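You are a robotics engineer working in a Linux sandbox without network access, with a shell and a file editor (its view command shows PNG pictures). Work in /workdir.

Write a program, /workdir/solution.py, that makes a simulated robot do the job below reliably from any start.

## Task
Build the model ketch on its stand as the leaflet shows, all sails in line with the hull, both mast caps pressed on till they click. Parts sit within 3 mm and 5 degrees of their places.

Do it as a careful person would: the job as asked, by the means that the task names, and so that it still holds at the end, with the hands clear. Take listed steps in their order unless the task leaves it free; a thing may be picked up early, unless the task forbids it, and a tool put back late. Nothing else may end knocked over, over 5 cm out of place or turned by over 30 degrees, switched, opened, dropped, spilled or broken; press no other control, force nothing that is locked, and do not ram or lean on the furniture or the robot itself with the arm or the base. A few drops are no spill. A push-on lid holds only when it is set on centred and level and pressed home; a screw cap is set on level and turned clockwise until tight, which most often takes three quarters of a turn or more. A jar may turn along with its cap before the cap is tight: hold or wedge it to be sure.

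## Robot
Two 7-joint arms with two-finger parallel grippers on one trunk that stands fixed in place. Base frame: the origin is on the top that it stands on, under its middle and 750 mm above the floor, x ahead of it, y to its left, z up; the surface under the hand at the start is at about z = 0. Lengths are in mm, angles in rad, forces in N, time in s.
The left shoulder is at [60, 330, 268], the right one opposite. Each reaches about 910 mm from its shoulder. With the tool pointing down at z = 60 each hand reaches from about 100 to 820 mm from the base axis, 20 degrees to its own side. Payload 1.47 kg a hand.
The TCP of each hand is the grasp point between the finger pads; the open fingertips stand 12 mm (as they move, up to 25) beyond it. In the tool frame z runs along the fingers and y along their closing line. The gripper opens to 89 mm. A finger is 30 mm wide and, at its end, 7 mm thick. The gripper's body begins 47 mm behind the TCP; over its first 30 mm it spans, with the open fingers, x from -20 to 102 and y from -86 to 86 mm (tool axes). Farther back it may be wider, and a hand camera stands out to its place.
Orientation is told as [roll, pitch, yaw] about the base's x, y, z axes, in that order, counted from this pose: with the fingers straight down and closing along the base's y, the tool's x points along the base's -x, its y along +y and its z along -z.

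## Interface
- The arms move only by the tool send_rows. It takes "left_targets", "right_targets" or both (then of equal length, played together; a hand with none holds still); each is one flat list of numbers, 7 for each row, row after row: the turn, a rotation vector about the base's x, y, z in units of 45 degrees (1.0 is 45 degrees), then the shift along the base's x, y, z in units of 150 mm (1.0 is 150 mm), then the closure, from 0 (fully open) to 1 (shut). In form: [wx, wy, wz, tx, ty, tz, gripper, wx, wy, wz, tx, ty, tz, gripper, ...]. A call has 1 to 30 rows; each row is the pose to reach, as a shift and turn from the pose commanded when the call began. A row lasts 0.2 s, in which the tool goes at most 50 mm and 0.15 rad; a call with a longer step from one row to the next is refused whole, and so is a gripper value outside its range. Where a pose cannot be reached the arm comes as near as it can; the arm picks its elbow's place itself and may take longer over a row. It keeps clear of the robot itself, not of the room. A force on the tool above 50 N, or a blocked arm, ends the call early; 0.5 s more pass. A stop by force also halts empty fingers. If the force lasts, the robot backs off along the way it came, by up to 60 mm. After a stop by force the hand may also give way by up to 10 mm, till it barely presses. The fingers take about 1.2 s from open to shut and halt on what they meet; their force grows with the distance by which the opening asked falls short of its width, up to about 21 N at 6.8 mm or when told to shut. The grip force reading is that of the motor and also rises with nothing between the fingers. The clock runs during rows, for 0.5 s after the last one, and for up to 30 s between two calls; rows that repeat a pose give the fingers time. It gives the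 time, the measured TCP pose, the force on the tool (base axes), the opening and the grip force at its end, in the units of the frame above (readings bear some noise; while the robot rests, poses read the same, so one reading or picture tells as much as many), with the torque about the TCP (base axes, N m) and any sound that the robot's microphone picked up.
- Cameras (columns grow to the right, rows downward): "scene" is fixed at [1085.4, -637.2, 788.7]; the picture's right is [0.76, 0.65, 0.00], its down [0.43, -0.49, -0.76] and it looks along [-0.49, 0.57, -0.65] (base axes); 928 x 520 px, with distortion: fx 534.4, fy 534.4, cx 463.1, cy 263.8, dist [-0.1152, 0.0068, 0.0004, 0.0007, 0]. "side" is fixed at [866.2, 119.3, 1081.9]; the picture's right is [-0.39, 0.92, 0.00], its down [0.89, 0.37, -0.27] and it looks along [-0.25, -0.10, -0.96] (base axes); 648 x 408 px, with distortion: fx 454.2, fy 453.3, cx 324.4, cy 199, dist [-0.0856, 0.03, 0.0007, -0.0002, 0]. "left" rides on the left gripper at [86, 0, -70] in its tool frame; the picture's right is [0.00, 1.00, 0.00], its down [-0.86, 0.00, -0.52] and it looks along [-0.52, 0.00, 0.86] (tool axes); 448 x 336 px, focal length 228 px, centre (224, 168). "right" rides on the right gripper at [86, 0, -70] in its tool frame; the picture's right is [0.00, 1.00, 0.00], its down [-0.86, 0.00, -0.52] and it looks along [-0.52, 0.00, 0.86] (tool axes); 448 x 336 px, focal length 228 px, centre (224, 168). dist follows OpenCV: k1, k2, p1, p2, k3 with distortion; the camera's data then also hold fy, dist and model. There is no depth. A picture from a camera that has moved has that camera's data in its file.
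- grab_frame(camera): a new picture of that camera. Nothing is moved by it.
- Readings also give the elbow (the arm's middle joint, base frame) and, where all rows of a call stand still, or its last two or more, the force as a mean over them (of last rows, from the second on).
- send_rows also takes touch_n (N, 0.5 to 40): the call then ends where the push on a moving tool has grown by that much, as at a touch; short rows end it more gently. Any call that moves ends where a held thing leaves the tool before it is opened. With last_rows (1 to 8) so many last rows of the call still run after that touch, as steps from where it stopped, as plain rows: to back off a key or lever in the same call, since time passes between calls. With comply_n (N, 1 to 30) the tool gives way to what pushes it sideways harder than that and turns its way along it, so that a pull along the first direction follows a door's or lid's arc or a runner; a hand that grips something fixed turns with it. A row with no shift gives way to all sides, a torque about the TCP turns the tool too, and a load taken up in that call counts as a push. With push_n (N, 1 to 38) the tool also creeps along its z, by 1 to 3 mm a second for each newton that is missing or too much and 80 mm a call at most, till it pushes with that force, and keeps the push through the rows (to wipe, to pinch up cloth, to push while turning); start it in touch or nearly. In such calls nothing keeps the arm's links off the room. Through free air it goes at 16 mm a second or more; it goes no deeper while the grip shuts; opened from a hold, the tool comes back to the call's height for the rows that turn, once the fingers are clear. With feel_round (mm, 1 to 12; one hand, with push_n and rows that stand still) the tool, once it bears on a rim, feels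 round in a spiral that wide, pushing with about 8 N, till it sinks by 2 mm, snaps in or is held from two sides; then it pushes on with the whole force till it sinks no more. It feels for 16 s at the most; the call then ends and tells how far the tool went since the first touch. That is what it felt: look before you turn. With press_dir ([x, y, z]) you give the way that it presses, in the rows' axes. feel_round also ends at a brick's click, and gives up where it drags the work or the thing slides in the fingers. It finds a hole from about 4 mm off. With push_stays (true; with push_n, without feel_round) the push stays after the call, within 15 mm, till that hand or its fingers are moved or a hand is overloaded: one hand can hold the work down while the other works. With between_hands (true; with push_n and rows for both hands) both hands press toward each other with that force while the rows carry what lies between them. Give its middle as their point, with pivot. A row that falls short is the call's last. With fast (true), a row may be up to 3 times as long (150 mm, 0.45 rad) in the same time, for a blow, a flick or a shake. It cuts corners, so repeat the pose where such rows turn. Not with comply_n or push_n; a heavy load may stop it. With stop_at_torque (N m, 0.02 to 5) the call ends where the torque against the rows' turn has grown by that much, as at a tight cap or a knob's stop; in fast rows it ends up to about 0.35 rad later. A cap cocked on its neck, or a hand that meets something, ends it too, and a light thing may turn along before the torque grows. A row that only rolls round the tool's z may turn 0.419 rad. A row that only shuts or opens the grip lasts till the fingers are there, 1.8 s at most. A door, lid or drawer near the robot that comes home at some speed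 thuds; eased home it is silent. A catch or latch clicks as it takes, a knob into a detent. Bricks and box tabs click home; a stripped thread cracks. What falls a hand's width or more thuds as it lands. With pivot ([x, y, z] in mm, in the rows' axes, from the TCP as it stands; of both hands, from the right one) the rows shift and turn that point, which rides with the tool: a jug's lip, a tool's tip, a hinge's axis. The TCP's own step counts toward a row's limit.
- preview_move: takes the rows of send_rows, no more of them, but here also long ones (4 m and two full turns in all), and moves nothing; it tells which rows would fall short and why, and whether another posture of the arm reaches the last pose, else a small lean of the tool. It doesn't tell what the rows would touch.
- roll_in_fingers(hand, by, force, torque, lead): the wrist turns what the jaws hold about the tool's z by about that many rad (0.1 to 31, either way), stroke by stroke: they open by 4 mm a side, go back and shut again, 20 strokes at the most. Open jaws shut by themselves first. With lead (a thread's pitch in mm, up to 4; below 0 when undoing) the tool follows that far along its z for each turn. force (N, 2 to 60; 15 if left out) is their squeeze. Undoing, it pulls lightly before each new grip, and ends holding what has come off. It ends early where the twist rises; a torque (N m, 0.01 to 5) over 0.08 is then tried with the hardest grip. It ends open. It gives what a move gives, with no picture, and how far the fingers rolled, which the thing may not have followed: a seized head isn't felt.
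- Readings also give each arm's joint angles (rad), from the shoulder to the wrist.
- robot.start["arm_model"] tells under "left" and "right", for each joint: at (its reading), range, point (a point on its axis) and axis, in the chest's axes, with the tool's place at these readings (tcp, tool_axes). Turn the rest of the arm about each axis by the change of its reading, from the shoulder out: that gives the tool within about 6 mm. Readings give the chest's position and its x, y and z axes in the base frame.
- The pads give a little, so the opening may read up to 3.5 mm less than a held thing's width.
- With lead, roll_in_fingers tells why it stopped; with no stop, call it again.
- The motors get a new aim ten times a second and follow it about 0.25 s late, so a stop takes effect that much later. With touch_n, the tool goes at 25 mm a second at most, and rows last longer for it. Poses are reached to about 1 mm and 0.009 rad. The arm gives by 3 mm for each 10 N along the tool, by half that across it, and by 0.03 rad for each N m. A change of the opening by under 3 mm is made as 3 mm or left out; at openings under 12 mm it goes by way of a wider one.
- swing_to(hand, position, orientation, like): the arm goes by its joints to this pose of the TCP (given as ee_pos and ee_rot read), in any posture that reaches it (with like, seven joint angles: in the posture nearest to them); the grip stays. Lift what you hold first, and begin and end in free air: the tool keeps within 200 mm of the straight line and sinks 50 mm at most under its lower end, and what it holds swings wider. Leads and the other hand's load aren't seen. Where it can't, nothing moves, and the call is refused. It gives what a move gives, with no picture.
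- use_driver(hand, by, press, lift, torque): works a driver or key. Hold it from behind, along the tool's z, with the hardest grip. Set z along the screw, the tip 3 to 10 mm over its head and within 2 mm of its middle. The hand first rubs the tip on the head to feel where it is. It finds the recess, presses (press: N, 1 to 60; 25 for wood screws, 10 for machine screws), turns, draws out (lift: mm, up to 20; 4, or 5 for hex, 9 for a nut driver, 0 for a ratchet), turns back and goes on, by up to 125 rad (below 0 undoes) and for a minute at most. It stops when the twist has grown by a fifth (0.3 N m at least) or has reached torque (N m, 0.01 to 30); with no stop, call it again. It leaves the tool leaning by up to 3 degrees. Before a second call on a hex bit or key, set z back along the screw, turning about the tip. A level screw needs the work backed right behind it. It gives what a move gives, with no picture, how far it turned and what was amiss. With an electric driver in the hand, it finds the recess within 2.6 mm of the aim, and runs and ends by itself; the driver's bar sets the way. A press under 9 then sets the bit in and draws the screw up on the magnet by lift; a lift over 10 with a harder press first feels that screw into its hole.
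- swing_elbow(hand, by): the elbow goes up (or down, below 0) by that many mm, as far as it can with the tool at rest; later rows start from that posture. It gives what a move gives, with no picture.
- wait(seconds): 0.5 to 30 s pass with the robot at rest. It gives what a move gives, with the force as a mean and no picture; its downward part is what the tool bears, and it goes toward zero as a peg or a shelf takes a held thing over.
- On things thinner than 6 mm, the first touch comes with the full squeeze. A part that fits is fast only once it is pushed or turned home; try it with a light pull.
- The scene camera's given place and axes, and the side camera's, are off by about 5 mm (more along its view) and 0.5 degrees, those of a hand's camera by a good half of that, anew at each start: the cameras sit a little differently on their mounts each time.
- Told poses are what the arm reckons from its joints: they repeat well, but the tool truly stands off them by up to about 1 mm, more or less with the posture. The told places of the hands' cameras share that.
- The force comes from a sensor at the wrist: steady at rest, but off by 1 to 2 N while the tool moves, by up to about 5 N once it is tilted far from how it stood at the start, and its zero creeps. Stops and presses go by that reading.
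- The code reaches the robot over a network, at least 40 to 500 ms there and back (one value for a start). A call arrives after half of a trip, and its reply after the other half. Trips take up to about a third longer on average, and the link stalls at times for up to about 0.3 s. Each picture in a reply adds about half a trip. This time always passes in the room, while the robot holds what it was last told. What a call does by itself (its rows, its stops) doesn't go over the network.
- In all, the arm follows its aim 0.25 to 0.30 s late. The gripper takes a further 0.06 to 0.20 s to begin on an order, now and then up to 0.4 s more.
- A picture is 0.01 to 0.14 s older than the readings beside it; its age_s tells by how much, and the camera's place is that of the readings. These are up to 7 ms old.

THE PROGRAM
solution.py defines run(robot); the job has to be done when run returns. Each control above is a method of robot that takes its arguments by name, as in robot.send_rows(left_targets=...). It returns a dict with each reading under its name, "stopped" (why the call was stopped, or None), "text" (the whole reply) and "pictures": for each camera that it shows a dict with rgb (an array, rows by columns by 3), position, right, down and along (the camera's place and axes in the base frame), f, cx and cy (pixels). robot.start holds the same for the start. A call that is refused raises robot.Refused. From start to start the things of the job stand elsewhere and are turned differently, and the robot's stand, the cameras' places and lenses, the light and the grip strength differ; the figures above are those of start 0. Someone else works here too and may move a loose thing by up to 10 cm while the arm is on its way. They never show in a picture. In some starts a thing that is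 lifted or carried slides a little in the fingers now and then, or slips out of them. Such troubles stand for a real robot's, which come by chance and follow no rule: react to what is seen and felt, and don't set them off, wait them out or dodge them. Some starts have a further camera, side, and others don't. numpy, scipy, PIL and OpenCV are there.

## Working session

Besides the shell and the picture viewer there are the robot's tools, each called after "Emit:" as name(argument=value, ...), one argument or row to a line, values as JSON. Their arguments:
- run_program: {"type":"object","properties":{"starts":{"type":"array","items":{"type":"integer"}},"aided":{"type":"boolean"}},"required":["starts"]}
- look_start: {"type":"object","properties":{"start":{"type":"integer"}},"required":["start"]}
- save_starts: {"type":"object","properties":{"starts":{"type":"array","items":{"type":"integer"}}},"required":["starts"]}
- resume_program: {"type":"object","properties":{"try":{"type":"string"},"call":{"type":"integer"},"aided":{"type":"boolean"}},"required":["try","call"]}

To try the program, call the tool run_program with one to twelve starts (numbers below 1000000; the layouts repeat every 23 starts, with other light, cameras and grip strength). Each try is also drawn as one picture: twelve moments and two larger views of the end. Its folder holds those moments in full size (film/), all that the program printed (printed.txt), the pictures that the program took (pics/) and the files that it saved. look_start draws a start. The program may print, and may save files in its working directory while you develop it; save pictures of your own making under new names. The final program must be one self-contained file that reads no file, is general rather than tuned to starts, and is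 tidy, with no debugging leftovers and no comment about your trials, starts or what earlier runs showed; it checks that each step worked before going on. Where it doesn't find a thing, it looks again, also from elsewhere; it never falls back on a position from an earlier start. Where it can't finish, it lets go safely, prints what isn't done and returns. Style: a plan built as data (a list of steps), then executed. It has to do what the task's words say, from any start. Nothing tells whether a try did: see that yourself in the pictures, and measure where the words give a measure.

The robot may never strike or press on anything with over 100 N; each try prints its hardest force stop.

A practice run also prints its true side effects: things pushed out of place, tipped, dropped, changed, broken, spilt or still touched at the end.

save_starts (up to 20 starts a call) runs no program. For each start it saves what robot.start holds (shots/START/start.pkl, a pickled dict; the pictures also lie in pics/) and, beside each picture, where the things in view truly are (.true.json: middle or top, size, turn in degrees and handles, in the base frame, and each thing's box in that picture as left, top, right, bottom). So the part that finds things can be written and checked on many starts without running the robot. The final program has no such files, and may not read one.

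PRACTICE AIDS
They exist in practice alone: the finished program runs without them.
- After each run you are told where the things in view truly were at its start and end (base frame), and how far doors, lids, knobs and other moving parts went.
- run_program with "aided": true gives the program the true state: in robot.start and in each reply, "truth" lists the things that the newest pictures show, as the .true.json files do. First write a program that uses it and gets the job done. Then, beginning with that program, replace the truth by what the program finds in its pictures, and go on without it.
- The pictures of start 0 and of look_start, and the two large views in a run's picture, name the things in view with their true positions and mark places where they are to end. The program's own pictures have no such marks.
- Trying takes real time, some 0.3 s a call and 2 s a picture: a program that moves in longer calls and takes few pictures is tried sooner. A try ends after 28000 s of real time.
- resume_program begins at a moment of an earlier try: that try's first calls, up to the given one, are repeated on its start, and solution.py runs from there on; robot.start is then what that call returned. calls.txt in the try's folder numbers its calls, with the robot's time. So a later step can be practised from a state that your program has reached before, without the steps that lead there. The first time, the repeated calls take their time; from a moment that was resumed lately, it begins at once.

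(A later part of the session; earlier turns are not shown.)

```bash
cd /workdir/dev; cat p1_core.py p2_parts.py
```

```text
"""Builds the model ketch on its stand, step by step as the leaflet shows."""
import itertools
import operator
from dataclasses import dataclass, field
from functools import cache, cached_property

import cv2
import numpy as np
from scipy.spatial import ConvexHull, cKDTree
from scipy.spatial.transform import Rotation

# ---------------------------------------------------------------- frames (mm, 4 x 4 poses)

EX, EY, EZ = np.eye(3)
TOOL_DOWN = np.diag([-1.0, 1.0, -1.0, 1.0])
FAR = 20.0  # clearances are not told apart beyond this


def unit(v):
    v = np.asarray(v, float)
    return v / np.maximum(np.linalg.norm(v, axis=-1, keepdims=True), 1e-12)


def shift(x=0.0, y=0.0, z=0.0):
    pose = np.eye(4)
    pose[:3, 3] = x, y, z
    return pose


def turn(axis, degrees=None):
    """A turn about an axis; without degrees, the axis is a rotation vector in rad."""
    vector = np.asarray(axis, float) if degrees is None else unit(axis) * np.radians(degrees)
    pose = np.eye(4)
    pose[:3, :3] = cv2.Rodrigues(vector)[0]
    return pose


def twist(d):
    """The pose for a shift (mm) and a rotation vector (degrees)."""
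    return shift(*d[:3]) @ turn(np.radians(d[3:6]))


def inv(pose):
    out = np.eye(4)
    out[:3, :3] = pose[:3, :3].T
    out[:3, 3] = -pose[:3, :3].T @ pose[:3, 3]
    return out


def apply(pose, points):
    return np.asarray(points, float) @ pose[:3, :3].T + pose[:3, 3]


def rotvec(pose):
    return Rotation.from_matrix(pose[:3, :3]).as_rotvec()


def gap(a, b):
    """How far two poses are apart: mm and degrees."""
    return np.linalg.norm(a[:3, 3] - b[:3, 3]), np.degrees(np.linalg.norm(rotvec(inv(a) @ b)))


def angle(u, v):
    return np.degrees(np.arccos(np.clip(unit(u) @ unit(v), -1, 1)))


def between(a, b, s):
    pose = turn(rotvec(b @ inv(a)) * s) @ a
    pose[:3, 3] = a[:3, 3] + (b[:3, 3] - a[:3, 3]) * s
    return pose


def align(u, v):
    """The least turn that takes direction u to direction v."""
    axis = np.cross(unit(u), unit(v))
    if np.linalg.norm(axis) < 1e-6:
        axis = np.cross(u, EX if abs(unit(u)[0]) < 0.9 else EY)
    return turn(axis, angle(u, v))


def about(point, rotation):
    return shift(*point) @ rotation @ shift(*-np.asarray(point, float))


def heading(pose):
    return np.degrees(np.arctan2(pose[1, 0], pose[0, 0]))


# ---------------------------------------------------------------- shapes

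class Solid:
    """A convex body lofted through rings of corners. A flat one (one ring) is a mere outline."""

    def __init__(self, rings, colour=None, drawn=True, creased=True):
        rings = np.asarray(rings, float)
        self.colour, self.drawn = colour, drawn
        self.corners = rings.reshape(-1, 3)
        count, size = rings.shape[:2]
        ring, step = np.arange(size), (np.arange(size) + 1) % size
        ends = [unit(np.cross(r - r.mean(0), r[step] - r.mean(0)).sum(0)) for r in (rings[0], rings[-1])]
        if count == 1:
            self.planes = None
            self.edges = np.c_[ring, step]
            self.normals = np.tile(ends[0], (size, 2, 1))
            self.sharp = np.ones(size, bool)
            return
        hand = np.sign(ends[0] @ (rings[-1].mean(0) - rings[0].mean(0)))
        sides = hand * unit(np.cross(rings[1:, step] - rings[:-1], rings[1:] - rings[:-1, step]))
        bands = np.concatenate([np.tile(-hand * ends[0], (1, size, 1)), sides, np.tile(hand * ends[1], (1, size, 1))])
        edges = [np.c_[ring, step] + k * size for k in range(count)]
        normals = [np.stack([bands[k], bands[k + 1]], 1) for k in range(count)]
        edges += [np.c_[ring, ring + size] + k * size for k in range(count - 1)]
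        normals += [np.stack([sides[k], sides[k, ring - 1]], 1) for k in range(count - 1)]
        self.edges, self.normals = np.concatenate(edges), np.concatenate(normals)
        self.sharp = creased & ((self.normals[:, 0] * self.normals[:, 1]).sum(1) < 0.6)
        self.planes = np.unique(ConvexHull(self.corners).equations.round(4), axis=0)
        self.middle = (self.corners.min(0) + self.corners.max(0)) / 2
        self.radius = np.linalg.norm(self.corners - self.middle, axis=1).max()

    def depth(self, points):
        """How far points lie inside (below 0: at least so far outside)."""
        return -(points @ self.planes[:, :3].T + self.planes[:, 3]).max(1)

    def hides(self, eye, points, slack):
        """Which of the points this body hides from the eye."""
        rays = points - eye
        along = np.clip(rays @ (self.middle - eye) / (rays * rays).sum(1), 0, 1)
        near = np.flatnonzero(np.linalg.norm(eye + rays * along[:, None] - self.middle, axis=1) < self.radius + 3)
        hidden = np.zeros(len(points), bool)
        if len(near):
            rate = rays[near] @ self.planes[:, :3].T
            rate[rate == 0] = 1e-9
            cut = -(self.planes[:, :3] @ eye + self.planes[:, 3] + slack) / rate
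            enter = np.where(rate < 0, cut, 0).max(1)
            hidden[near] = enter < np.where(rate > 0, cut, 1).min(1).clip(max=1)
        return hidden


def rectangle(x0, x1, y0, y1, z):
    return [(x0, y0, z), (x1, y0, z), (x1, y1, z), (x0, y1, z)]


def circle(x, y, z, radius, corners=20):
    a = np.linspace(0, 2 * np.pi, corners, endpoint=False)
    radius = radius * 2 / (1 + np.cos(np.pi / corners))
    return np.c_[x + radius * np.cos(a), y + radius * np.sin(a), np.full(corners, z)]


def box(x0, x1, half, z0, z1, colour, y=0.0, **more):
    return Solid([rectangle(x0, x1, y - half, y + half, z) for z in (z0, z1)], colour, **more)


def lathe(x, profile, colour, y=0.0, pose=np.eye(4), **more):
    """A round body from pairs of height and radius."""
    return Solid([apply(pose, circle(x, y, z, r)) for z, r in profile], colour, **more)


def plate(outline, half, colour, **more):
    """A plate in the plane y = 0 from pairs of x and z."""
    return Solid([[(x, y, z) for x, z in outline] for y in (-half, half)], colour, **more)


def mark(outline):
    return Solid([outline])


class Shape:
    """A rigid thing made of solids, with sample points on its edges and on its skin."""

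    def __init__(self, *solids, spacing=2.0):
        self.solids, self.spacing = [s for s in solids if s.planes is not None], spacing
        self.planes = np.concatenate([s.planes for s in self.solids])
        self.first_planes = np.cumsum([0] + [len(s.planes) for s in self.solids[:-1]])
        self.corners = np.concatenate([s.corners for s in solids])
        low, high = self.corners.min(0), self.corners.max(0)
        self.middle, self.size = (low + high) / 2, high - low
        self.radius = np.linalg.norm(self.corners - self.middle, axis=1).max()
        starts = np.cumsum([0] + [len(s.corners) for s in solids])
        drawn = [(s, start) for s, start in zip(solids, starts) if s.drawn]
        edges = np.concatenate([s.edges + start for s, start in drawn])
        spans = self.corners[edges[:, 1]] - self.corners[edges[:, 0]]
        lengths = np.linalg.norm(spans, axis=1)
        counts = np.where(lengths > 0.3, np.maximum(1, np.round(lengths / spacing)), 0).astype(int)
        owner = np.repeat(np.arange(len(edges)), counts)
        self.ends = edges[owner]
        self.share = np.concatenate([(np.arange(n) + 0.5) / max(n, 1) for n in counts])[:, None]
        self.points = self.corners[self.ends[:, 0]] + spans[owner] * self.share
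        self.tangents = unit(spans)[owner]
        self.lengths = (lengths / np.maximum(counts, 1))[owner]
        self.normals = np.concatenate([s.normals for s, _ in drawn])[owner]
        self.sharp = np.concatenate([s.sharp for s, _ in drawn])[owner]

    @cached_property
    def centroid(self):
        cones = [(s.corners[ConvexHull(s.corners).simplices], s.middle) for s in self.solids]
        return np.average(np.concatenate([(bases.sum(1) + tip) / 4 for bases, tip in cones]), 0,
                          np.concatenate([np.abs(np.linalg.det(bases - tip)) for bases, tip in cones]))

    @cached_property
    def skin(self):
        """Points all over the surface, and the solid that each belongs to."""
        pitch, points, owners = 1.5 * self.spacing, [], []
        for k, solid in enumerate(self.solids):
            found = [solid.corners]
            for triangle in solid.corners[ConvexHull(solid.corners).simplices]:
                n = int(np.ptp(triangle, axis=0).max() / pitch * 1.5) + 1
                i, j = np.triu_indices(n + 1)
                found.append(np.c_[i, j - i, n - j] @ triangle / n)
            found = np.concatenate(found)
            found = found[np.unique(np.floor(found / pitch), axis=0, return_index=True)[1]]
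            points.append(found)
            owners.append(np.full(len(found), k))
        return np.concatenate(points), np.concatenate(owners)

    def distance(self, points):
        """How near the nearest of the points comes to the shape (below 0: inside)."""
        points = points[(np.abs(points - self.middle) < self.size / 2 + FAR).all(1)]
        if not len(points):
            return FAR
        heights = self.planes[:, :3] @ points.T + self.planes[:, 3:]
        return min(FAR, np.maximum.reduceat(heights, self.first_planes).min())

    def hides(self, eye, points, slack):
        hidden = np.zeros(len(points), bool)
        for solid in self.solids:
            rest = np.flatnonzero(~hidden)
            hidden[rest] = solid.hides(eye, points[rest], slack)
        return hidden

    def outline(self, eye):
        """The edge samples that an eye at this place (in the shape's frame) sees."""
        facing = np.einsum("nij,nj->ni", self.normals, eye - self.points) > 0
        index = np.flatnonzero((facing[:, 0] != facing[:, 1]) | (self.sharp & facing[:, 0]))
        return index[~self.hides(eye, self.points[index], 0.12)]


# ---------------------------------------------------------------- the hand

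def finger_tip(opening):
    """How far the fingertips stand beyond the TCP."""
    return np.sqrt(55.0 ** 2 - (opening / 2 - 8.9) ** 2) - 30.0


def finger_poses(opening):
    return [turn(EZ, a) @ shift(0, opening / 2, finger_tip(opening)) for a in (0, 180)]


PAD = [(-13, -1.7), (13, -1.7), (14.3, -3), (14.3, -36), (13, -37.2), (-13, -37.2), (-14.3, -36), (-14.3, -3)]
FINGER = Shape(Solid([[(x, y, z) for x, z in PAD] for y in (0.1, 2.1)], creased=False),
               box(-15.4, 15.4, 2.5, -39, -1.9, None, 4.6, creased=False), box(-7.9, 7.9, 3.4, -48, -11.9, None, 10.5, creased=False),
               Solid([[(x, y, z) for y, z in ((4, -40), (14, -37), (51, -59), (43, -85), (0, -85))] for x in (-18, 18)],
                     drawn=False))
FINGER_BULK = Shape(box(-15.5, 15.5, 3.5, -45, 0, None, 3.5), *FINGER.solids[2:])
PALM = Shape(Solid([rectangle(-24, 24, -50, 50, -45), rectangle(-38, 38, -50, 50, -150)]),
             lathe(0, [(-292, 38), (-150, 38)], None),
             plate([(72, -80), (94, -60), (108, -84), (86, -101)], 15, None),
             plate([(36, -115), (78, -86), (86, -96), (36, -128)], 6, None), spacing=20)


# ---------------------------------------------------------------- the kit (x to the bow, z up, as built)

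@dataclass
class Pinch:
    """Where the pads may bear on a part, and how wide it is there."""
    point: tuple
    width: float
    across: tuple = (0, 1, 0)
    cost: float = 0.0


@dataclass(eq=False)
class Kind:
    """What is known of a part."""
    shape: Shape
    pinches: list = ()
    symmetry: int = 1  # how many turns about its z leave it the same
    entry: float = 0.0  # how far it travels from first meeting its seat till it is home
    way: tuple = (0, 0, -1)  # the direction of that travel
    holder: np.ndarray = None  # its pose in the tray's holder, if it comes in one
    draw: float = 0.0  # how far it has to be drawn up to be clear of that holder
    skews: tuple = (0,)  # by how many degrees the jaws may sit askew on it
    firm: float = 2.5  # the push (N) at which it counts as stopped
    swivels: bool = False  # whether it turns freely about its z, in the fingers and in its seat


def waterline(stern, bow, beam, transom, stem, z):
    u = np.linspace(-1, 1, 21)
    half = np.where(u < 0, beam - (beam - transom) * np.abs(u) ** 2.25, beam - (beam - stem) * np.abs(u) ** 2.6)
    side = np.c_[np.interp(u, (-1, 1), (stern, bow)), -half, np.full(21, z)]
    return np.r_[side, side[::-1] * (1, -1, 1)]


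def lens(length, width, z):
    u = np.linspace(-1, 1, 13)
    side = np.c_[u * length, -0.3 - width * (1 - np.abs(u) ** 2.28), np.full(13, z)]
    return np.r_[side, side[::-1] * (1, -1, 1)]


def mast(height):
    shape = Shape(lathe(0, [(0, 1.7), (4, 3.85), (height - 24, 3.85)], "orange"),
                  lathe(0, [(height - 24, 3.85), (height - 4, 3.85), (height, 1.7)], "white"))
    return shape, [Pinch((0, 0, height - 20), 7.7), Pinch((0, 0, height - 50), 7.7, cost=0.5)]


def spar(start, end, radius):
    start, end = (np.array([x, 0, z]) for x, z in (start, end))
    return lathe(0, [(0, radius), (np.linalg.norm(end - start), radius)], "orange", pose=shift(*start) @ align(EZ, end - start))


def sail(height, sheet, colour):
    spars = [spar(*sheet[:2], 1.9), spar(*sheet[2:], 2.4)] if len(sheet) == 4 else []
    shape = Shape(lathe(0, [(0, 6.8), (height, 6.8)], colour), mark(circle(0, 0, height, 4.3)), mark(circle(0, 0, 0, 4.3)[::-1]),
                  plate(sheet, 1.6, colour), *spars)
    return shape, [Pinch((0, 0, height - 12), 13.6), Pinch((0, 0, height - 30), 13.6, cost=0.3)]


def hull_pinches(z, width):
    return [Pinch((x, 0, z), width, cost=abs(x) / 30) for x in (0, -30, 25)]


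ROUND = 24
LYING = turn(EY, 90)
RED_TOP = (-142, 154, 27, 11.9, 0.4)
RED_HULL = Shape(
    Solid([waterline(-125, 115, 9, 4, 0.4, 0), waterline(-137, 148, 23.5, 10, 0.4, 15), waterline(*RED_TOP, 25)],
          "red", drawn=False),
    mark(waterline(*RED_TOP, 25)), *[lathe(x, [(25, 4), (33.6, 4), (35, 2.5)], "brass") for x in (-70, 60)], spacing=3)
BLUE_HULL = Shape(
    Solid([waterline(*RED_TOP, -22), waterline(-155.3, 163.6, 29.2, 16.9, 2.2, 0)], "deck"),
    box(-148.5, -137.5, 5.5, 0, 12.5, "brass"), mark(rectangle(-147.3, -138.7, -4.3, 4.3, 12.5)),
    *[lathe(x, [(0, 7.8), (24, 7.8)], "brass") for x in (-95, 50)], *[mark(circle(x, 0, 24, 5.5)) for x in (-95, 50)],
    box(-76, -48, 11, 0, 4, "teak"), lathe(-29, [(0, 2.9), (8.4, 2.9)], "teak"), box(1, 25, 5, 0, 4, "teak"),
    box(69, 83, 7, 0, 4, "teak"), box(93.4, 112.6, 4.1, 0, 15.4, "brass"), box(116, 120, 6, 0, 10.3, "brass"),
    box(128, 152, 6.5, 0, 10.4, "brass"), spacing=2.5)
RUDDER = Shape(
    box(-3, 3, 3, 0, 14.6, "orange"), box(-25.4, 7.7, 5.8, 14.6, 26, "white"),
    lathe(0, [(7.7, 2.1), (30.6, 2.1)], "orange", pose=shift(z=23.1) @ LYING),
    plate([(-23, 14.6), (-34.7, -24.2), (-32.8, -41), (-11.7, -41), (-11.7, 14.6)], 2, "tan"))
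BOWSPRIT = Shape(
    Solid([apply(LYING, rectangle(-w, w, -w, w, z)) for z, w in ((0, 2.7), (2, 4), (61, 4))], "orange"),
    lathe(0, [(61, 3.8), (79, 3)], "orange", pose=LYING), lathe(0, [(79, 3), (94.5, 2.5)], "white", pose=LYING))
CABIN = Shape(box(-18.3, 18.3, 15.4, 0, 19.4, "teak"), lathe(0, [(19.4, 3.2), (28, 3.2)], "brass"))
HATCH = Shape(Solid([rectangle(-w, w, -w, w, z) for z, w in ((0, 10.9), (11.8, 10.9), (14, 9.8))], "green"))
DINGHY = Shape(Solid([lens(26.8, 11.3, 0), lens(26.3, 11.4, 7.8), lens(23.7, 8.25, 13.5), lens(20.5, 0.4, 17.3)], "yellow"))
CASK = Shape(lathe(0, [(0, 7.8), (6, 8), (14, 8), (19.9, 7.15)], "oak"))
BUOY = Shape(lathe(0, [(4.2 * (1 - np.cos(a)), 7.7 + 4.2 * np.sin(a)) for a in np.linspace(0, np.pi, 7)], "buoy"),
             mark(circle(0, 0, 5, 3.7)))
CAP = Shape(lathe(0, [(0, 7.1), (13.1, 7.1), (15.7, 6), (17.6, 4), (18.5, 2.4)], "brass"),
            mark(circle(0, 0, 0, 5.8)[::-1]))
FORESAIL = Shape(box(-8, 8, 1.5, 0, 21, "canvas"), plate([(-39.4, 23), (99.5, 17), (-39.3, 151.1)], 1.5, "canvas"))

KINDS = {
    "red hull": Kind(RED_HULL, hull_pinches(22, 54), entry=12, skews=(0, -8, 8, -16, 16, -24, 24)),
    "blue hull": Kind(BLUE_HULL, hull_pinches(-3, 57.8), entry=10, skews=(0, -8, 8, -16, 16, -24, 24)),
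    "rudder": Kind(RUDDER, [Pinch((-8, 0, 21), 11.8)], entry=12.5, holder=shift(-335, -100, 45), draw=15, firm=0.9),
    "bowsprit": Kind(BOWSPRIT, [Pinch((54, 0, 1), 8)], entry=32, way=(-1, 0, 0), holder=shift(277, -100, 14)),
    "cask": Kind(CASK, [Pinch((0, 0, 12), 16.1), Pinch((0, 0, 16), 16.1, cost=1)], ROUND, entry=8.4),
    "cabin": Kind(CABIN, [Pinch((0, 0, 11), 30.8), Pinch((0, 0, 11), 36.6, EX, 1)], 2, entry=5),
    "dinghy": Kind(DINGHY, [Pinch((0, 0, 7), 23.8), Pinch((0, 0, 6), 53, EX, 2)], 2, entry=5),
    "hatch": Kind(HATCH, [Pinch((0, 0, 8), 22.1)], 4, entry=5),
    "lifebuoy": Kind(BUOY, [Pinch((0, 0, 4.2), 23.8)], ROUND, entry=9),
    "short mast": Kind(*mast(120), ROUND, entry=24, holder=shift(-380, -25, 0), draw=24),
    "long mast": Kind(*mast(196), ROUND, entry=24, holder=shift(410, -25, 0), draw=24),
    "small sail": Kind(*sail(80, [(-6, 12.7), (-83.1, 14), (-56.5, 104.6), (-6, 77.4)], "tan"), entry=96,
                       holder=shift(-245, 5, 0), draw=80, swivels=True),
    "large sail": Kind(*sail(94, [(-6, 13.5), (-127, 16), (-89.8, 130.3), (-6, 90.8)], "tan"), entry=172,
                       holder=shift(-220, 90, 0), draw=94, swivels=True),
    "topsail": Kind(*sail(63, [(-6, 3.3), (-84.1, 41), (-6, 62)], "canvas"), entry=78,
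                    holder=shift(410, 90, 0), draw=63, swivels=True),
    "foresail": Kind(FORESAIL, [Pinch((x, 0, z), 3) for x, z in ((15, 80), (35, 60), (-5, 100))], entry=16,
                     holder=shift(270, 10, 0), draw=16),
    "cap": Kind(CAP, [Pinch((0, 0, 8), 14.2)], ROUND, entry=12),
}

BOARD_HEIGHT = 11.0
BOARD = Shape(box(-405, 435, 170, -BOARD_HEIGHT, 0, "grey", -50), spacing=8)
STAND = Shape(box(-99.5, 99.5, 39.6, 0, 17.3, "slate"),
              *[lathe(x, [(17.3, 9.6), (30, 7.7)], "brass") for x in (-45, 45)],
              *[lathe(x, [(30, 3.4), (40.5, 3.4), (42, 2.2)], "brass") for x in (-45, 45)], spacing=3)
TRAY = Shape(*BOARD.solids, *STAND.solids, spacing=6)
HOLDERS = Shape(
    *[lathe(x, [(0, 13), (24, 13)], "teak", -25) for x in (-380, 410)], box(-342.8, -327.2, 7.6, 0, 57, "teak", -100),
    box(256.7, 283.3, 7.4, 0, 16, "teak", 10), *[box(x - 3, x + 3, 11, 0, 10, "teak", -100) for x in (291, 335)],
    *[lathe(x, [(0, 3.8), (height, 3.8)], "teak", y, drawn=False)
      for x, y, height in ((-245, 5, 60), (-220, 90, 60), (410, 90, 50))])
LEANING = turn(EY, 63.2)
LEAFLET = Shape(Solid([apply(LEANING, rectangle(-303, 0, -210.4, 210.4, z)) for z in (-3, 0)], "white"),
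                *[mark(apply(LEANING, rectangle(-98.5 - 87.6 * row, -10.9 - 87.6 * row, 100 * column, 100 * column + 100, 0.1)))
                  for row in range(3) for column in range(-2, 2) if (row + column) % 2], spacing=8)
```

```bash
cd /workdir/dev; cat p3_view.py p4_fit.py
```

```text
# ---------------------------------------------------------------- pictures and fitting

def camera_pose(picture):
    pose = np.eye(4)
    axes = np.array([picture[k] for k in ("right", "down", "along")], float).T
    pose[:3, :3] = Rotation.from_matrix(axes).as_matrix()
    pose[:3, 3] = picture["position"]
    return pose


@dataclass(eq=False)
class Body:
    """A pose that can be fitted: a part, or a camera's mount. It is told in its carrier's frame."""
    pose: np.ndarray
    shape: Shape = None
    name: str = ""
    carrier: str = None
    pivot: tuple = None  # the point that it turns about in a fit, if not its middle

    @property
    def centre(self):
        return apply(self.pose, self.pivot or (self.shape.middle if self.shape else (0, 0, 0)))


def obscured(eye, points, blockers, place=lambda body: body.pose):
    """Which points lie behind one of the blocking bodies."""
    hidden = np.zeros(len(points), bool)
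    rays = unit(points - eye)
    for other in blockers:
        pose = place(other)
        to_middle = apply(pose, other.shape.middle) - eye
        near = ~hidden & (to_middle @ to_middle - (rays @ to_middle) ** 2 < (other.shape.radius + 3) ** 2)
        if near.any():
            back = inv(pose)
            hidden[near] = other.shape.hides(apply(back, eye), apply(back, points[near]), -1.0 if other.name == "finger" else 0.3)
    return hidden


class View:
    """A picture with its camera: a mount on a tool that stood at a known pose."""

    def __init__(self, picture, mount, tool=np.eye(4), side=None, opening=None):
        self.mount, self.tool, self.side, self.opening = mount, tool, side, opening
        self.focal = np.array([picture["f"], picture.get("fy", picture["f"])], float)
        self.centre = np.array([picture["cx"], picture["cy"]], float) - 0.5
        rgb = np.ascontiguousarray(picture["rgb"])
        if picture.get("dist") is not None:
            matrix = np.array([[self.focal[0], 0, self.centre[0]], [0, self.focal[1], self.centre[1]], [0, 0, 1]])
            rgb = cv2.undistort(rgb, matrix, np.asarray(picture["dist"], float))
        self.rgb = rgb
        self.size = np.array(rgb.shape[1::-1])
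        smooth = cv2.GaussianBlur(rgb.astype(np.float32), (0, 0), 0.7)
        self.image = smooth @ np.float32([[0.17, 0.8, 0], [0.17, -0.8, 0.8], [0.17, 0, -0.8]])
        self.grains = {}

    @property
    def pose(self):
        return self.tool @ self.mount.pose

    def place(self, body):
        """A body's pose in the camera's frame."""
        return inv(self.mount.pose if body.carrier == self.side and self.side else self.pose) @ body.pose

    def pixels(self, points):
        """Pixels of points given in the camera's frame."""
        return points[..., :2] / np.maximum(points[..., 2:], 1e-3) * self.focal + self.centre

    def project(self, points):
        return self.pixels(apply(inv(self.pose), points))

    def inside(self, pixels, border=3):
        return ((pixels > border) & (pixels < self.size - 1 - border)).all(-1)

    def rays(self, pixels):
        flat = (np.asarray(pixels, float) - self.centre) / self.focal
        return unit(np.concatenate([flat, np.ones_like(flat[..., :1])], -1) @ self.pose[:3, :3].T)

    def on_level(self, pixels, z):
        rays, eye = self.rays(pixels), self.pose[:3, 3]
        return eye + rays * (z - eye[2]) / np.minimum(rays[..., 2:], -1e-3)

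    def sample(self, pixels, image=None):
        """The image's values at pixels given as a 2-D array of (u, v)."""
        pixels = pixels.astype(np.float32)
        return cv2.remap(self.image if image is None else image, pixels[..., 0], pixels[..., 1],
                         cv2.INTER_LINEAR, borderMode=cv2.BORDER_REPLICATE)

    def edges(self, body, blockers=()):
        """A body's visible edge samples: index, pixel, normal in the picture and length in pixels."""
        pose = self.place(body)
        index = body.shape.outline(inv(pose)[:3, 3])
        points = apply(pose, body.shape.points[index])
        keep = (points[:, 2] > 20) & self.inside(self.pixels(points))
        index, points = index[keep], points[keep]
        keep = ~obscured(np.zeros(3), points, [b for b in blockers if b is not body], self.place)
        index, points = index[keep], points[keep]
        pixels = self.pixels(points)
        along = self.pixels(points + body.shape.tangents[index] @ pose[:3, :3].T * 0.1) - pixels
        lengths = np.linalg.norm(along, axis=1) * 10 * body.shape.lengths[index]
        return index, pixels, unit(along)[:, ::-1] * (1, -1), lengths

    def contrast(self, pixels, normals, offsets):
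        """The strength of the colour step across edges, at offsets (pixels) along their normals."""
        lines = pixels[:, None] + normals[:, None] * np.asarray(offsets)[None, :, None]
        across, along = 0.5 * normals[:, None], normals[:, None, ::-1] * (1, -1)
        step = sum(self.sample(lines + across + k * along) - self.sample(lines - across + k * along) for k in (-1, 0, 1))
        return np.linalg.norm(step, axis=2) / 3

    def match(self, pixels, normals, reach):
        """For each edge sample, the offset of the likeliest edge in the picture and the trust in it."""
        offsets = np.arange(-reach - 1, reach + 1.01, 0.5)
        strength = self.contrast(pixels, normals, offsets)
        before, here, after = strength[:, :-2], strength[:, 1:-1], strength[:, 2:]
        worth = (here >= before) * (here > after) * here / (here + 8) * np.exp(-0.5 * (offsets[1:-1] / reach) ** 2)
        rows, best = np.arange(len(pixels)), worth.argmax(1)
        a, b, c = before[rows, best], here[rows, best], after[rows, best]
        offset = offsets[best + 1] + 0.25 * np.clip((a - c) / np.minimum(a - 2 * b + c, -1e-6), -1, 1)
        return offset, (worth[rows, best] > 0) * b ** 2 / (b ** 2 + 16)

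    def grain(self, blur):
        """The direction of the edges at each pixel, as the cosine and sine of twice its angle; 0 where there are none."""
        if blur not in self.grains:
            du, dv = (cv2.Sobel(self.image, cv2.CV_32F, k, 1 - k, scale=1 / 8) for k in (1, 0))
            uu, vv, uv = (du * du).sum(2), (dv * dv).sum(2), (du * dv).sum(2)
            grain = np.dstack([uu - vv, 2 * uv]) / (cv2.dilate(uu + vv, np.ones((3, 3))) + 1.5)[..., None]
            self.grains[blur] = cv2.GaussianBlur(grain, (0, 0), blur) * max(1, 0.8 * blur) if blur else grain
        return self.grains[blur]

    def support(self, body, shifts, blockers, blur):
        """The length (pixels) of a body's outline that lies on edges, for each shift of it, and its whole length."""
        index, _, normals, lengths = self.edges(body, [*blockers, *fingers_of(self)] if body.name != "finger" else [])
        if not len(index):
            return np.zeros(len(shifts)), 0.0
        whole, skip = lengths.sum(), 1 + len(index) // 250 if len(shifts) > 1 else 1
        index, normals, lengths = index[::skip], normals[::skip], lengths[::skip]
        place = self.place(body)
        moves = shifts @ (place[:3, :3] @ body.pose[:3, :3].T).T
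        pixels = self.pixels(np.float32(apply(place, body.shape.points[index])) + np.float32(moves)[:, None])
        wanted = np.c_[normals[:, 0] ** 2 - normals[:, 1] ** 2, 2 * normals.prod(1)] * lengths[:, None]
        return self.sample(pixels, self.grain(blur)).reshape(len(shifts), -1) @ wanted.ravel() * whole / lengths.sum(), whole


def fingers_of(view):
    """The two fingers of the hand that carries a view's camera."""
    if view.side is None:
        return []
    return [Body(pose, FINGER, "finger", view.side) for pose in finger_poses(view.opening)]


STILL = np.zeros((1, 3))
first = operator.itemgetter(0)


def grid(reach, step):
    """Shifts that fill a box."""
    axes = [np.arange(-int(r / step), int(r / step) + 1) * step for r in reach]
    return np.stack(np.meshgrid(*axes), -1).reshape(-1, 3)


def agreement(terms, blockers=(), shifts=STILL, blur=0):
    """The share of the bodies' outlines that lies on edges in their views, for each shift of the bodies."""
    found = [view.support(body, shifts, blockers, blur) for view, body in terms]
    return sum(f[0] for f in found) / (sum(f[1] for f in found) + 25)


def fit(terms, free, blockers=(), reaches=(6, 4, 3, 2, 2)):
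    """Moves the free bodies till their edges lie on those in the pictures.

    terms: pairs of view and body. free: for each body, how far it may be off in shift (mm) and
    turn (degrees), in its carrier's axes. Gives the spread that is left for each body.
    """
    bodies = list(free)
    before = [b.pose.copy() for b in bodies]
    pivots = [b.centre for b in bodies]
    spread = np.concatenate([free[b] for b in bodies]).astype(float).clip(1e-3)
    change = np.zeros(len(spread))

    def set_pose(k, d):
        bodies[k].pose = about(pivots[k], twist(d)) @ before[k]

    for reach in reaches:
        found = []
        for view, body in terms:
            hiding = [] if body.name == "finger" else [*blockers, *fingers_of(view)]
            index, pixels, normals, lengths = view.edges(body, hiding)
            if len(index):
                offset, trust = view.match(pixels, normals, reach)
                found.append((view, body, body.shape.points[index], pixels + normals * offset[:, None], normals,
                              trust * np.minimum(lengths, 4)))

        def miss(view, body, points, targets, normals, _):
            return ((view.pixels(apply(view.place(body), points)) - targets) * normals).sum(1)

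        for _ in range(2):
            hessian, slope = np.diag(spread ** -2), change / spread ** 2
            for term in found:
                misses = miss(*term)
                jacobian = np.zeros((len(misses), len(change)))
                for k, body in enumerate(bodies):
                    if body is term[1] or body is term[0].mount:
                        for j in range(6):
                            set_pose(k, change[6 * k:6 * k + 6] + 0.01 * np.eye(6)[j])
                            jacobian[:, 6 * k + j] = (miss(*term) - misses) / 0.01
                        set_pose(k, change[6 * k:6 * k + 6])
                weights = 0.5 * term[5] / (1 + (misses / (0.33 * reach)) ** 2) ** 2
                hessian += jacobian.T @ (jacobian * weights[:, None])
                slope = slope + jacobian.T @ (weights * misses)
            change -= np.linalg.solve(hessian, slope)
            for k in range(len(bodies)):
                set_pose(k, change[6 * k:6 * k + 6])
    left = np.sqrt(np.diag(np.linalg.inv(hessian)))
    return {body: left[6 * k:6 * k + 6] for k, body in enumerate(bodies)}


def sweep(body, views, blockers, poses, reach, coarseness=1.0):
    """Tries a body at each of the poses, shifted within a box. Gives the best agreement and pose for each, best first."""
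    body.pose = poses[0]
    pixel = min(np.linalg.norm(apply(view.place(body), body.shape.middle)) / view.focal[0] for view in views)
    shifts = grid(reach, 1.5 * pixel * coarseness)
    shun = 0.02 * ((shifts / np.maximum(reach, 1e-3)) ** 2).sum(1)
    tried = []
    for body.pose in poses:
        scores = agreement([(view, body) for view in views], blockers, shifts, coarseness) - shun
        tried.append((scores.max(), shift(*shifts[scores.argmax()]) @ body.pose))
    return sorted(tried, key=first, reverse=True)


def seek(body, views, blockers, poses, reach, spread, keep=3, coarseness=1.0):
    """Leaves a body where it fits best, near one of the poses. Gives its agreement."""
    terms, fitted = [(view, body) for view in views], []
    for _, body.pose in sweep(body, views, blockers, poses, reach, coarseness)[:keep]:
        fit(terms, {body: spread}, blockers, (4, 3, 2, 2))
        fitted.append((agreement(terms, blockers)[0], body.pose))
    score, body.pose = max(fitted, key=first)
    return score


def track(body, views, blockers, spread, reach, turns=((0, 0, 0),)):
    """Fits a body where it is believed to be, unless it fits much better a little way off. Gives its agreement."""
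    terms, believed, middle = [(view, body) for view in views], body.pose, body.centre
    fit(terms, {body: spread}, blockers, (4, 3, 2, 2))
    score, near = agreement(terms, blockers)[0], body.pose
    poses = [about(middle, turn(np.radians(degrees))) @ believed for degrees in turns]
    other = seek(body, views, blockers, poses, reach, np.maximum(spread, np.r_[np.abs(reach) / 4, np.ptp(turns, axis=0) / 8]), 2)
    if other > max(score + 0.08, 0.35):
        return other
    body.pose = near
    return score
```

```bash
cd /workdir/dev; cat p5_arm.py p6_plan.py
```

```text
# ---------------------------------------------------------------- the arms

UPPER_ARM, FOREARM, FOREARM_KINK, WRIST_OFFSET, HAND_LENGTH = 297.7, 351.3, np.radians(12.75), 76.0, 246.8
FULL_OPENING = 88.8


class Setback(Exception):
    """Something did not go as planned; it may be worth another try."""


def dot(u, v):
    return (u * v).sum(-1, keepdims=True)


class Posture:
    """How an arm with its elbow up stands at tool poses (one, or an array of them)."""

    def __init__(self, shoulder, poses):
        axis = poses[..., :3, 2]
        self.shoulder = shoulder
        self.hub = poses[..., :3, 3] - HAND_LENGTH * axis
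        forearm = unit(self.hub - shoulder) * (1, 1, 0)
        for _ in range(6):
            out = unit(forearm - axis * dot(forearm, axis))
            self.wrist = self.hub - WRIST_OFFSET * out
            ahead = unit(self.wrist - shoulder)
            span = dot(self.wrist - shoulder, ahead)
            up = unit(EZ - ahead * ahead[..., 2:])
            along = (UPPER_ARM ** 2 - FOREARM ** 2 + span ** 2) / (2 * span)
            self.elbow = shoulder + ahead * along + up * np.sqrt((UPPER_ARM ** 2 - along ** 2).clip(0))
            chord = unit(self.wrist - self.elbow)
            forearm = chord * np.cos(FOREARM_KINK) + unit(chord * dot(up, chord) - up) * np.sin(FOREARM_KINK)
        self.span = span[..., 0]
        self.bend = np.degrees(np.arccos(dot(forearm, axis).clip(-1, 1)))[..., 0]
        x = poses[..., :3, 0]
        self.wind = np.degrees(np.arctan2(dot(np.cross(out, x), axis), dot(out, x)))[..., 0]
        self.roll = np.degrees(np.arccos(dot(unit(np.cross(forearm, axis)), np.cross(up, ahead)).clip(-1, 1)))[..., 0]

    def possible(self, slack=0):
        return ((self.span < 636 + slack) & (self.span > 230 - slack) & (self.bend > 18 - slack) & (self.bend < 160 + slack)
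                & (self.roll < 95 + slack))

    @property
    def strain(self):
        """A cost that grows toward the arm's limits, and is infinite beyond them."""
        cost = ((self.span - 590).clip(0) / 25) ** 2 + ((np.abs(self.wind) - 125).clip(0) / 20) ** 2
        cost += ((40 - self.bend).clip(0) / 15) ** 2 + (self.roll / 60) ** 2
        return np.where(self.possible() & (np.abs(self.wind) < 162), cost, np.inf)


def closure_for(opening):
    return float(np.clip(1 - opening / FULL_OPENING, 0, 1))


class Arm:
    """One arm with its gripper and its camera."""

    def __init__(self, robot, side):
        self.robot, self.side = robot, side
        joint = robot.start["arm_model"][side]["point"][0]
        self.shoulder = np.asarray(robot.start["chest position"]) + joint
        self.offset = np.zeros(3)  # what its told places lack
        self.read(robot.start)
        self.aim = self.pose  # the pose last commanded, from which rows count
        self.closure = closure_for(self.opening)
        self.mount = Body(inv(self.pose) @ camera_pose(robot.start["pictures"][side]))
        self.held = None
        self.hold = None  # the held part's pose and a view of it, as last made sure of

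    def read(self, reply):
        def reading(name):
            return np.asarray(reply[f"{self.side}_{name}"], float)

        self.pose = shift(*reading("ee_pos") + self.offset)
        self.pose[:3, :3] = Rotation.from_euler("xyz", reading("ee_rot")).as_matrix()
        self.pose = self.pose @ TOOL_DOWN
        self.opening, self.force = float(reading("opening")), reading("ft_force")
        self.joints = reading("joint angles")
        self.wind = np.degrees(self.joints[6]) * (1 if self.side == "right" else -1)
        self.elbow, self.reply = reading("elbow"), reply

    def send(self, poses, **options):
        """Plays up to 30 poses as rows. Tells why they were stopped, if they were."""
        rows = [[*rotvec(pose @ inv(self.aim)) * 4 / np.pi, *(pose - self.aim)[:3, 3] / 150, self.closure] for pose in poses]
        self.read(self.robot.send_rows(**{f"{self.side}_targets": np.ravel(rows).tolist()}, **options))
        astray = self.reply["stopped"] or max(gap(poses[-1], self.pose)) > 2.5
        self.aim = self.pose if astray else between(poses[-1], self.pose, 0.2)
        if self.held and ("left the tool" in (self.reply["stopped"] or "") or self.opening < 1):
            raise Setback(f"the {self.let_loose().name} slipped out")
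        return self.reply["stopped"]

    def let_loose(self):
        """Notes that the held part is on its own again, and gives it."""
        part, self.held = self.held, None
        part.pose, part.carrier = self.pose @ part.pose, None
        return part

    def play(self, poses, **options):
        for start in range(0, len(poses), 30):
            stopped = self.send(poses[start:start + 30], **options)
            if stopped:
                return stopped
        return None

    def follow(self, waypoints, step=40.0, **options):
        """Goes through poses on straight lines."""
        poses, last = [], self.aim
        for pose in waypoints:
            distance, degrees = gap(last, pose)
            count = int(max(distance / step, degrees / 7.5)) + 1
            poses += [between(last, pose, (k + 1) / count) for k in range(count)]
            last = pose
        return self.play(poses, **options)

    def travel(self, poses):
        """Plays a long way in pieces, and keeps the elbow up between them, since it tends to drift."""
        for start in range(0, len(poses), 8):
            sag = Posture(self.shoulder, self.pose).elbow[2] - self.elbow[2]
            if sag > 6:
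                self.read(self.robot.swing_elbow(hand=self.side, by=sag + 20))
            stopped = self.follow(poses[start:start + 8])
            if stopped:
                return stopped
        return None

    def grip(self, opening):
        self.closure = closure_for(opening)
        self.send([self.aim])

    def settle(self):
        self.send([self.aim] * 2)

    def view(self, picture):
        return View(picture, self.mount, self.pose, self.side, self.opening)

    def look(self):
        self.settle()
        return self.view(self.robot.grab_frame(camera=self.side)["pictures"][self.side])


# ---------------------------------------------------------------- planning

def ground(tray, points):
    """The height of the board or the table under points."""
    on_board = (np.abs(apply(inv(tray), points) - BOARD.middle)[..., :2] < BOARD.size[:2] / 2).all(-1)
    return tray[2, 3] - BOARD_HEIGHT * ~on_board


@cache
def hand_corners(opening):
    return np.concatenate([PALM.corners] + [apply(pose, FINGER_BULK.corners) for pose in finger_poses(opening)])


class Room:
    """What stands in the way: the skins of bodies, the board, the table and the wall beside it."""

    def __init__(self, tray, bodies):
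        self.tray = tray
        rim = apply(tray, np.concatenate([np.linspace(a, b, 280) for a, b in zip(BOARD.corners[4:], BOARD.corners[[5, 6, 7, 4]])]))
        points = np.concatenate([rim] + [apply(body.pose, body.shape.skin[0]) for body in bodies])
        self.points = points[np.argsort(points[:, 2])]
        self.tall = self.points[self.points[:, 2] > 60][::6]

    def near(self, corners):
        low, high = corners.min(0) - FAR, corners.max(0) + FAR
        points = self.points[np.searchsorted(self.points[:, 2], low[2]):]
        points = points[(points[:, 0] > low[0]) & (points[:, 0] < high[0])]
        return points[(points[:, 1] > low[1]) & (points[:, 1] < high[1]) & (points[:, 2] < high[2])]

    def bounds(self, corners):
        return min((corners[:, 2] - ground(self.tray, corners)).min(), WALL - (corners[:, 1] - self.tray[1, 3]).max())

    def clearance(self, pose, shape):
        corners = apply(pose, shape.corners)
        return min(self.bounds(corners), shape.distance(apply(inv(pose), self.near(corners))))

    def hand_clearance(self, tool, opening):
        corners = apply(tool, hand_corners(opening))
        return min(self.bounds(corners), hand_distance(apply(inv(tool), self.near(corners)), opening))

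    def arm_clearance(self, shoulder, tools):
        posture = Posture(shoulder, tools)
        least = FAR
        joints = (np.broadcast_to(shoulder, posture.hub.shape), posture.elbow, posture.wrist, posture.hub)
        for starts, ends, radius in zip(joints, joints[1:], (60, 52, 42)):
            for a, b in zip(starts, ends):
                points = self.tall[np.searchsorted(self.tall[:, 2], min(a[2], b[2]) - radius - FAR):] - a
                if len(points):
                    along = (points @ (b - a) / ((b - a) @ (b - a))).clip(0, 1)
                    least = min(least, np.linalg.norm(points - along[:, None] * (b - a), axis=1).min() - radius)
        return least


def hand_distance(points, opening):
    """How near points, given in the tool's frame, come to the hand. The palm is given a wider berth."""
    folded = points[np.abs(points[:, 0]) < 18 + FAR]
    folded[:, 1] = np.abs(folded[:, 1])
    least = FINGER_BULK.distance(folded - (0, opening / 2, finger_tip(opening)))
    return least if least < 0 else min(least, PALM.distance(points) - 2)


def leg(shoulder, start, end, wind):
    """Poses on a straight line, with the last joint turning evenly so that it never passes its stop."""
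    winds = Posture(shoulder, np.array([start, end])).wind
    winds[0] += 360 * np.round((wind - winds[0]) / 360)
    lean = align(start[:3, 2], end[:3, 2])
    count = int(max(gap(start, end)[0] / 18, abs(winds[1] - winds[0]) / 3.5, gap(start, end)[1] / 3.5)) + 1
    shares = np.arange(1, count + 1) / count
    poses = np.array([turn(rotvec(lean) * s) @ start for s in shares])
    poses[:, :3, 3] = start[:3, 3] + (end[:3, 3] - start[:3, 3]) * shares[:, None]
    rolls = winds[0] + (winds[1] - winds[0]) * shares - Posture(shoulder, poses).wind
    return [pose @ turn(EZ, roll) for pose, roll in zip(poses, rolls)], winds[1]


def route(arm, goal, room, opening):
    """A free way for the hand and what it holds, as a list of legs; None if there is none."""
    def clearance(pose):
        load = room.clearance(pose @ arm.held.pose, arm.held.shape) if arm.held else FAR
        return min(load, room.hand_clearance(pose, opening))

    def raised(pose, height):
        pose = shift(z=max(0, height - pose[2, 3])) @ pose
        inward = unit((arm.shoulder - pose[:3, 3]) * (1, 1, 0))
        for _ in range(15):
            if Posture(arm.shoulder, pose).span < 632:
                break
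            pose = shift(*10 * inward) @ pose
        return pose

    def detours():
        yield []
        for height in range(int(min(arm.pose[2, 3], goal[2, 3])) + 40, 520, 40):
            yield [raised(arm.pose, height), raised(goal, height)]
        dice = np.random.default_rng(0)
        for _ in range(150):
            height, aside = dice.uniform(200, 480), dice.normal(0, 60, (2, 3)) * (1, 1, 0)
            yield [raised(shift(*move) @ pose, height) for move, pose in zip(aside, (arm.pose, goal))]

    ends = [(pose, clearance(pose)) for pose in (arm.pose, goal)]
    links = min(5, room.arm_clearance(arm.shoulder, np.array([arm.pose, goal]))) - 1
    for vias in detours():
        legs, last, wind = [], arm.pose, arm.wind
        for stop in [*vias, goal]:
            if max(gap(last, stop)) > 0.01 or stop is goal:
                poses, wind = leg(arm.shoulder, last, stop, wind)
                legs.append(poses)
                last = stop
        poses = np.concatenate(legs)
        if not Posture(arm.shoulder, poses[2:]).possible(8).all() or room.arm_clearance(arm.shoulder, poses[::2]) < links:
            continue
        if all(clearance(pose) >= min(15, *(c - 1 + 0.2 * max(0, gap(pose, end)[0] - 50) for end, c in ends)) for pose in poses):
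            return legs
    return None


def stack(function, values):
    return np.array([function(value) for value in values])


@cache
def grasps_of(kind):
    """Every way to hold a part: the tool's pose in the part's frame, the pinch and a cost."""
    found = []
    for pinch in kind.pinches:
        frame = shift(*pinch.point) @ align(EY, pinch.across) @ TOOL_DOWN
        for flip, lean, skew in itertools.product((0, 180), np.arange(-150, 151, 7.5), kind.skews):
            turned = frame @ turn(EZ, flip) @ turn(EY, lean) @ turn(EX, skew)
            for depth, offset in itertools.product((16, 12, 9, 7, 5.5, 4, 3), (0, -5, 5, -10, 10)):
                bite = depth - pinch.width / 2 * abs(np.sin(np.radians(skew)))
                if bite >= 3:
                    cost = pinch.cost + abs(skew) / 3 + (offset / 8) ** 2 + (max(0, 13 - bite) / 5) ** 2
                    found.append((turned @ shift(offset, 0, depth - finger_tip(pinch.width)), pinch, cost))
    poses, pinches, costs = zip(*found)
    return np.array(poses), pinches, np.array(costs)


@dataclass
class Transfer:
    """How one arm takes a part from where it is to where it is to go."""
    arm: Arm
    pinch: Pinch
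    grasp: np.ndarray  # the tool in the part's frame
    first: np.ndarray  # the like pose of the part that is taken as its own, from its present one
    last: np.ndarray  # the like pose that it is brought to, from the goal
    opening: float
    cost: float


class Station:
    """One end of a transfer: the costs of holding a part at a pose with each grasp and each like turn."""

    def __init__(self, arm, room, kind, pose, travel, grasps, widths, spares):
        self.arm, self.room, self.kind, self.pose, self.travel = arm, room, kind, pose, travel
        self.grasps, self.widths, self.spares = grasps, widths, spares
        self.turns = stack(lambda k: turn(EZ, 360 * k / kind.symmetry), range(kind.symmetry))
        self.costs = np.full((len(grasps), len(self.turns)), np.inf)
        self.openings = {}
        tips = np.stack([np.c_[np.full(len(widths), x), y * widths / 2, finger_tip(widths)] for x in (-15.5, 15.5) for y in (-1, 1)], 1)
        for k, like in enumerate(self.turns):
            tools = pose @ like @ grasps
            tilt = np.degrees(np.arccos(-tools[:, 2, 2].clip(-1, 1)))
            good = np.flatnonzero(tilt < 70)
            corners = tips[good] @ tools[good, :3, :3].transpose(0, 2, 1) + tools[good, None, :3, 3]
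            height = (corners[..., 2] - ground(room.tray, corners)).min(1)
            good = good[height >= 0.8]
            drawn = tools[good]
            drawn[:, :3, 3] += travel
            strain = np.maximum(Posture(arm.shoulder, tools[good]).strain, Posture(arm.shoulder, drawn).strain)
            self.costs[good, k] = strain + (tilt[good] / 35) ** 2

    def examine(self, g, k):
        """Adds to a cost what it lacks for want of room. Tells whether that was still to do."""
        if (g, k) in self.openings:
            return False
        tool, width = self.pose @ self.turns[k] @ self.grasps[g], self.widths[g]
        backs = [tool @ shift(z=-back) for back in (0, 15, 35, BACK_OFF)]
        draws = [shift(*self.travel * s) @ tool for s in np.linspace(0, 1, int(np.linalg.norm(self.travel) / 20) + 2)[1:]]
        draws.append(shift(z=10) @ draws[-1])
        extra, self.openings[g, k] = np.inf, None
        for spare, cost in self.spares:
            opening, least = min(FULL_OPENING, max(14, width + spare)), FAR
            for pose, jaws in [(tool, width), *[(p, opening) for p in backs], *[(p, width) for p in draws]]:
                least = min(least, self.room.hand_clearance(pose, jaws))
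                if least < 0.8:
                    break
            if least >= 0.8 and cost + (max(0, 4 - least) / 2.2) ** 2 < extra:
                extra, self.openings[g, k] = cost + (max(0, 4 - least) / 2.2) ** 2, opening
        if extra < np.inf:
            poses = np.array(backs + draws)
            links = self.room.arm_clearance(self.arm.shoulder, poses)
            extra += ((FAR - links) / 15) ** 2 if links > 0 and Posture(self.arm.shoulder, poses).possible().all() else np.inf
        self.costs[g, k] += extra
        return True


BACK_OFF = 60.0
WALL = 740.0
TAKING, LEAVING = ((18, 0), (9, 1)), ((9, 0),)


def drawing(kind, pose, distance):
    """The shift that takes a part at a pose out of its seat."""
    return -pose[:3, :3] @ kind.way * distance


def plan_transfer(arm, room, kind, pose, lift, goal, entry, limit):
    """The cheapest way for an arm to bring a part from a pose to a goal; None if there is none below the limit."""
    grasps, pinches, costs = grasps_of(kind)
    widths, costs, checked = np.array([pinch.width for pinch in pinches]), costs.copy(), set()
    take = Station(arm, room, kind, pose, EZ * lift, grasps, widths, TAKING)
    leave = Station(arm, room, kind, goal, entry, grasps, widths, LEAVING)
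    totals = costs + take.costs.min(1) + leave.costs.min(1)
    while True:
        g = totals.argmin()
        i, j = take.costs[g].argmin(), leave.costs[g].argmin()
        if totals[g] >= limit:
            return None
        if g not in checked:
            checked.add(g)
            own = apply(inv(grasps[g]), kind.shape.skin[0])
            if hand_distance(own, widths[g] + 6) < 1:
                costs[g] = np.inf
        elif not (take.examine(g, i) or leave.examine(g, j)):
            return Transfer(arm, pinches[g], grasps[g], take.turns[i], leave.turns[j], take.openings[g, i], totals[g])
        totals[g] = costs[g] + take.costs[g].min() + leave.costs[g].min()


def viewpoints(arm, target, distance, earlier):
    """Tool poses that aim the camera at a point, with their costs; directions taken earlier are shunned."""
    choices = list(itertools.product(range(0, 360, 30), (-15, 0, 15, 30, 45), (1, 1.3, 1.7, 2.2)))
    poses = stack(lambda c: turn(EZ, c[0]) @ turn(EY, c[1]) @ TOOL_DOWN, choices)
    cameras, scales = poses @ arm.mount.pose, np.array(choices)[:, 2]
    poses[:, :3, 3] = target - cameras[:, :3, 2] * distance * scales[:, None] - cameras[:, :3, 3]
    posture = Posture(arm.shoulder, poses)
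    costs = posture.strain + 4 * (scales - 1) + np.abs(posture.wind - arm.wind) / 150 + 3 * (1 + cameras[:, 2, 2])
    costs += np.linalg.norm(poses[:, :3, 3] - arm.pose[:3, 3], axis=1) / 300
    for eye in earlier:
        costs += 6 * (1 - np.degrees(np.arccos((cameras[:, :3, 2] @ unit(target - eye)).clip(-1, 1))) / 45).clip(0)
    return poses, costs
```

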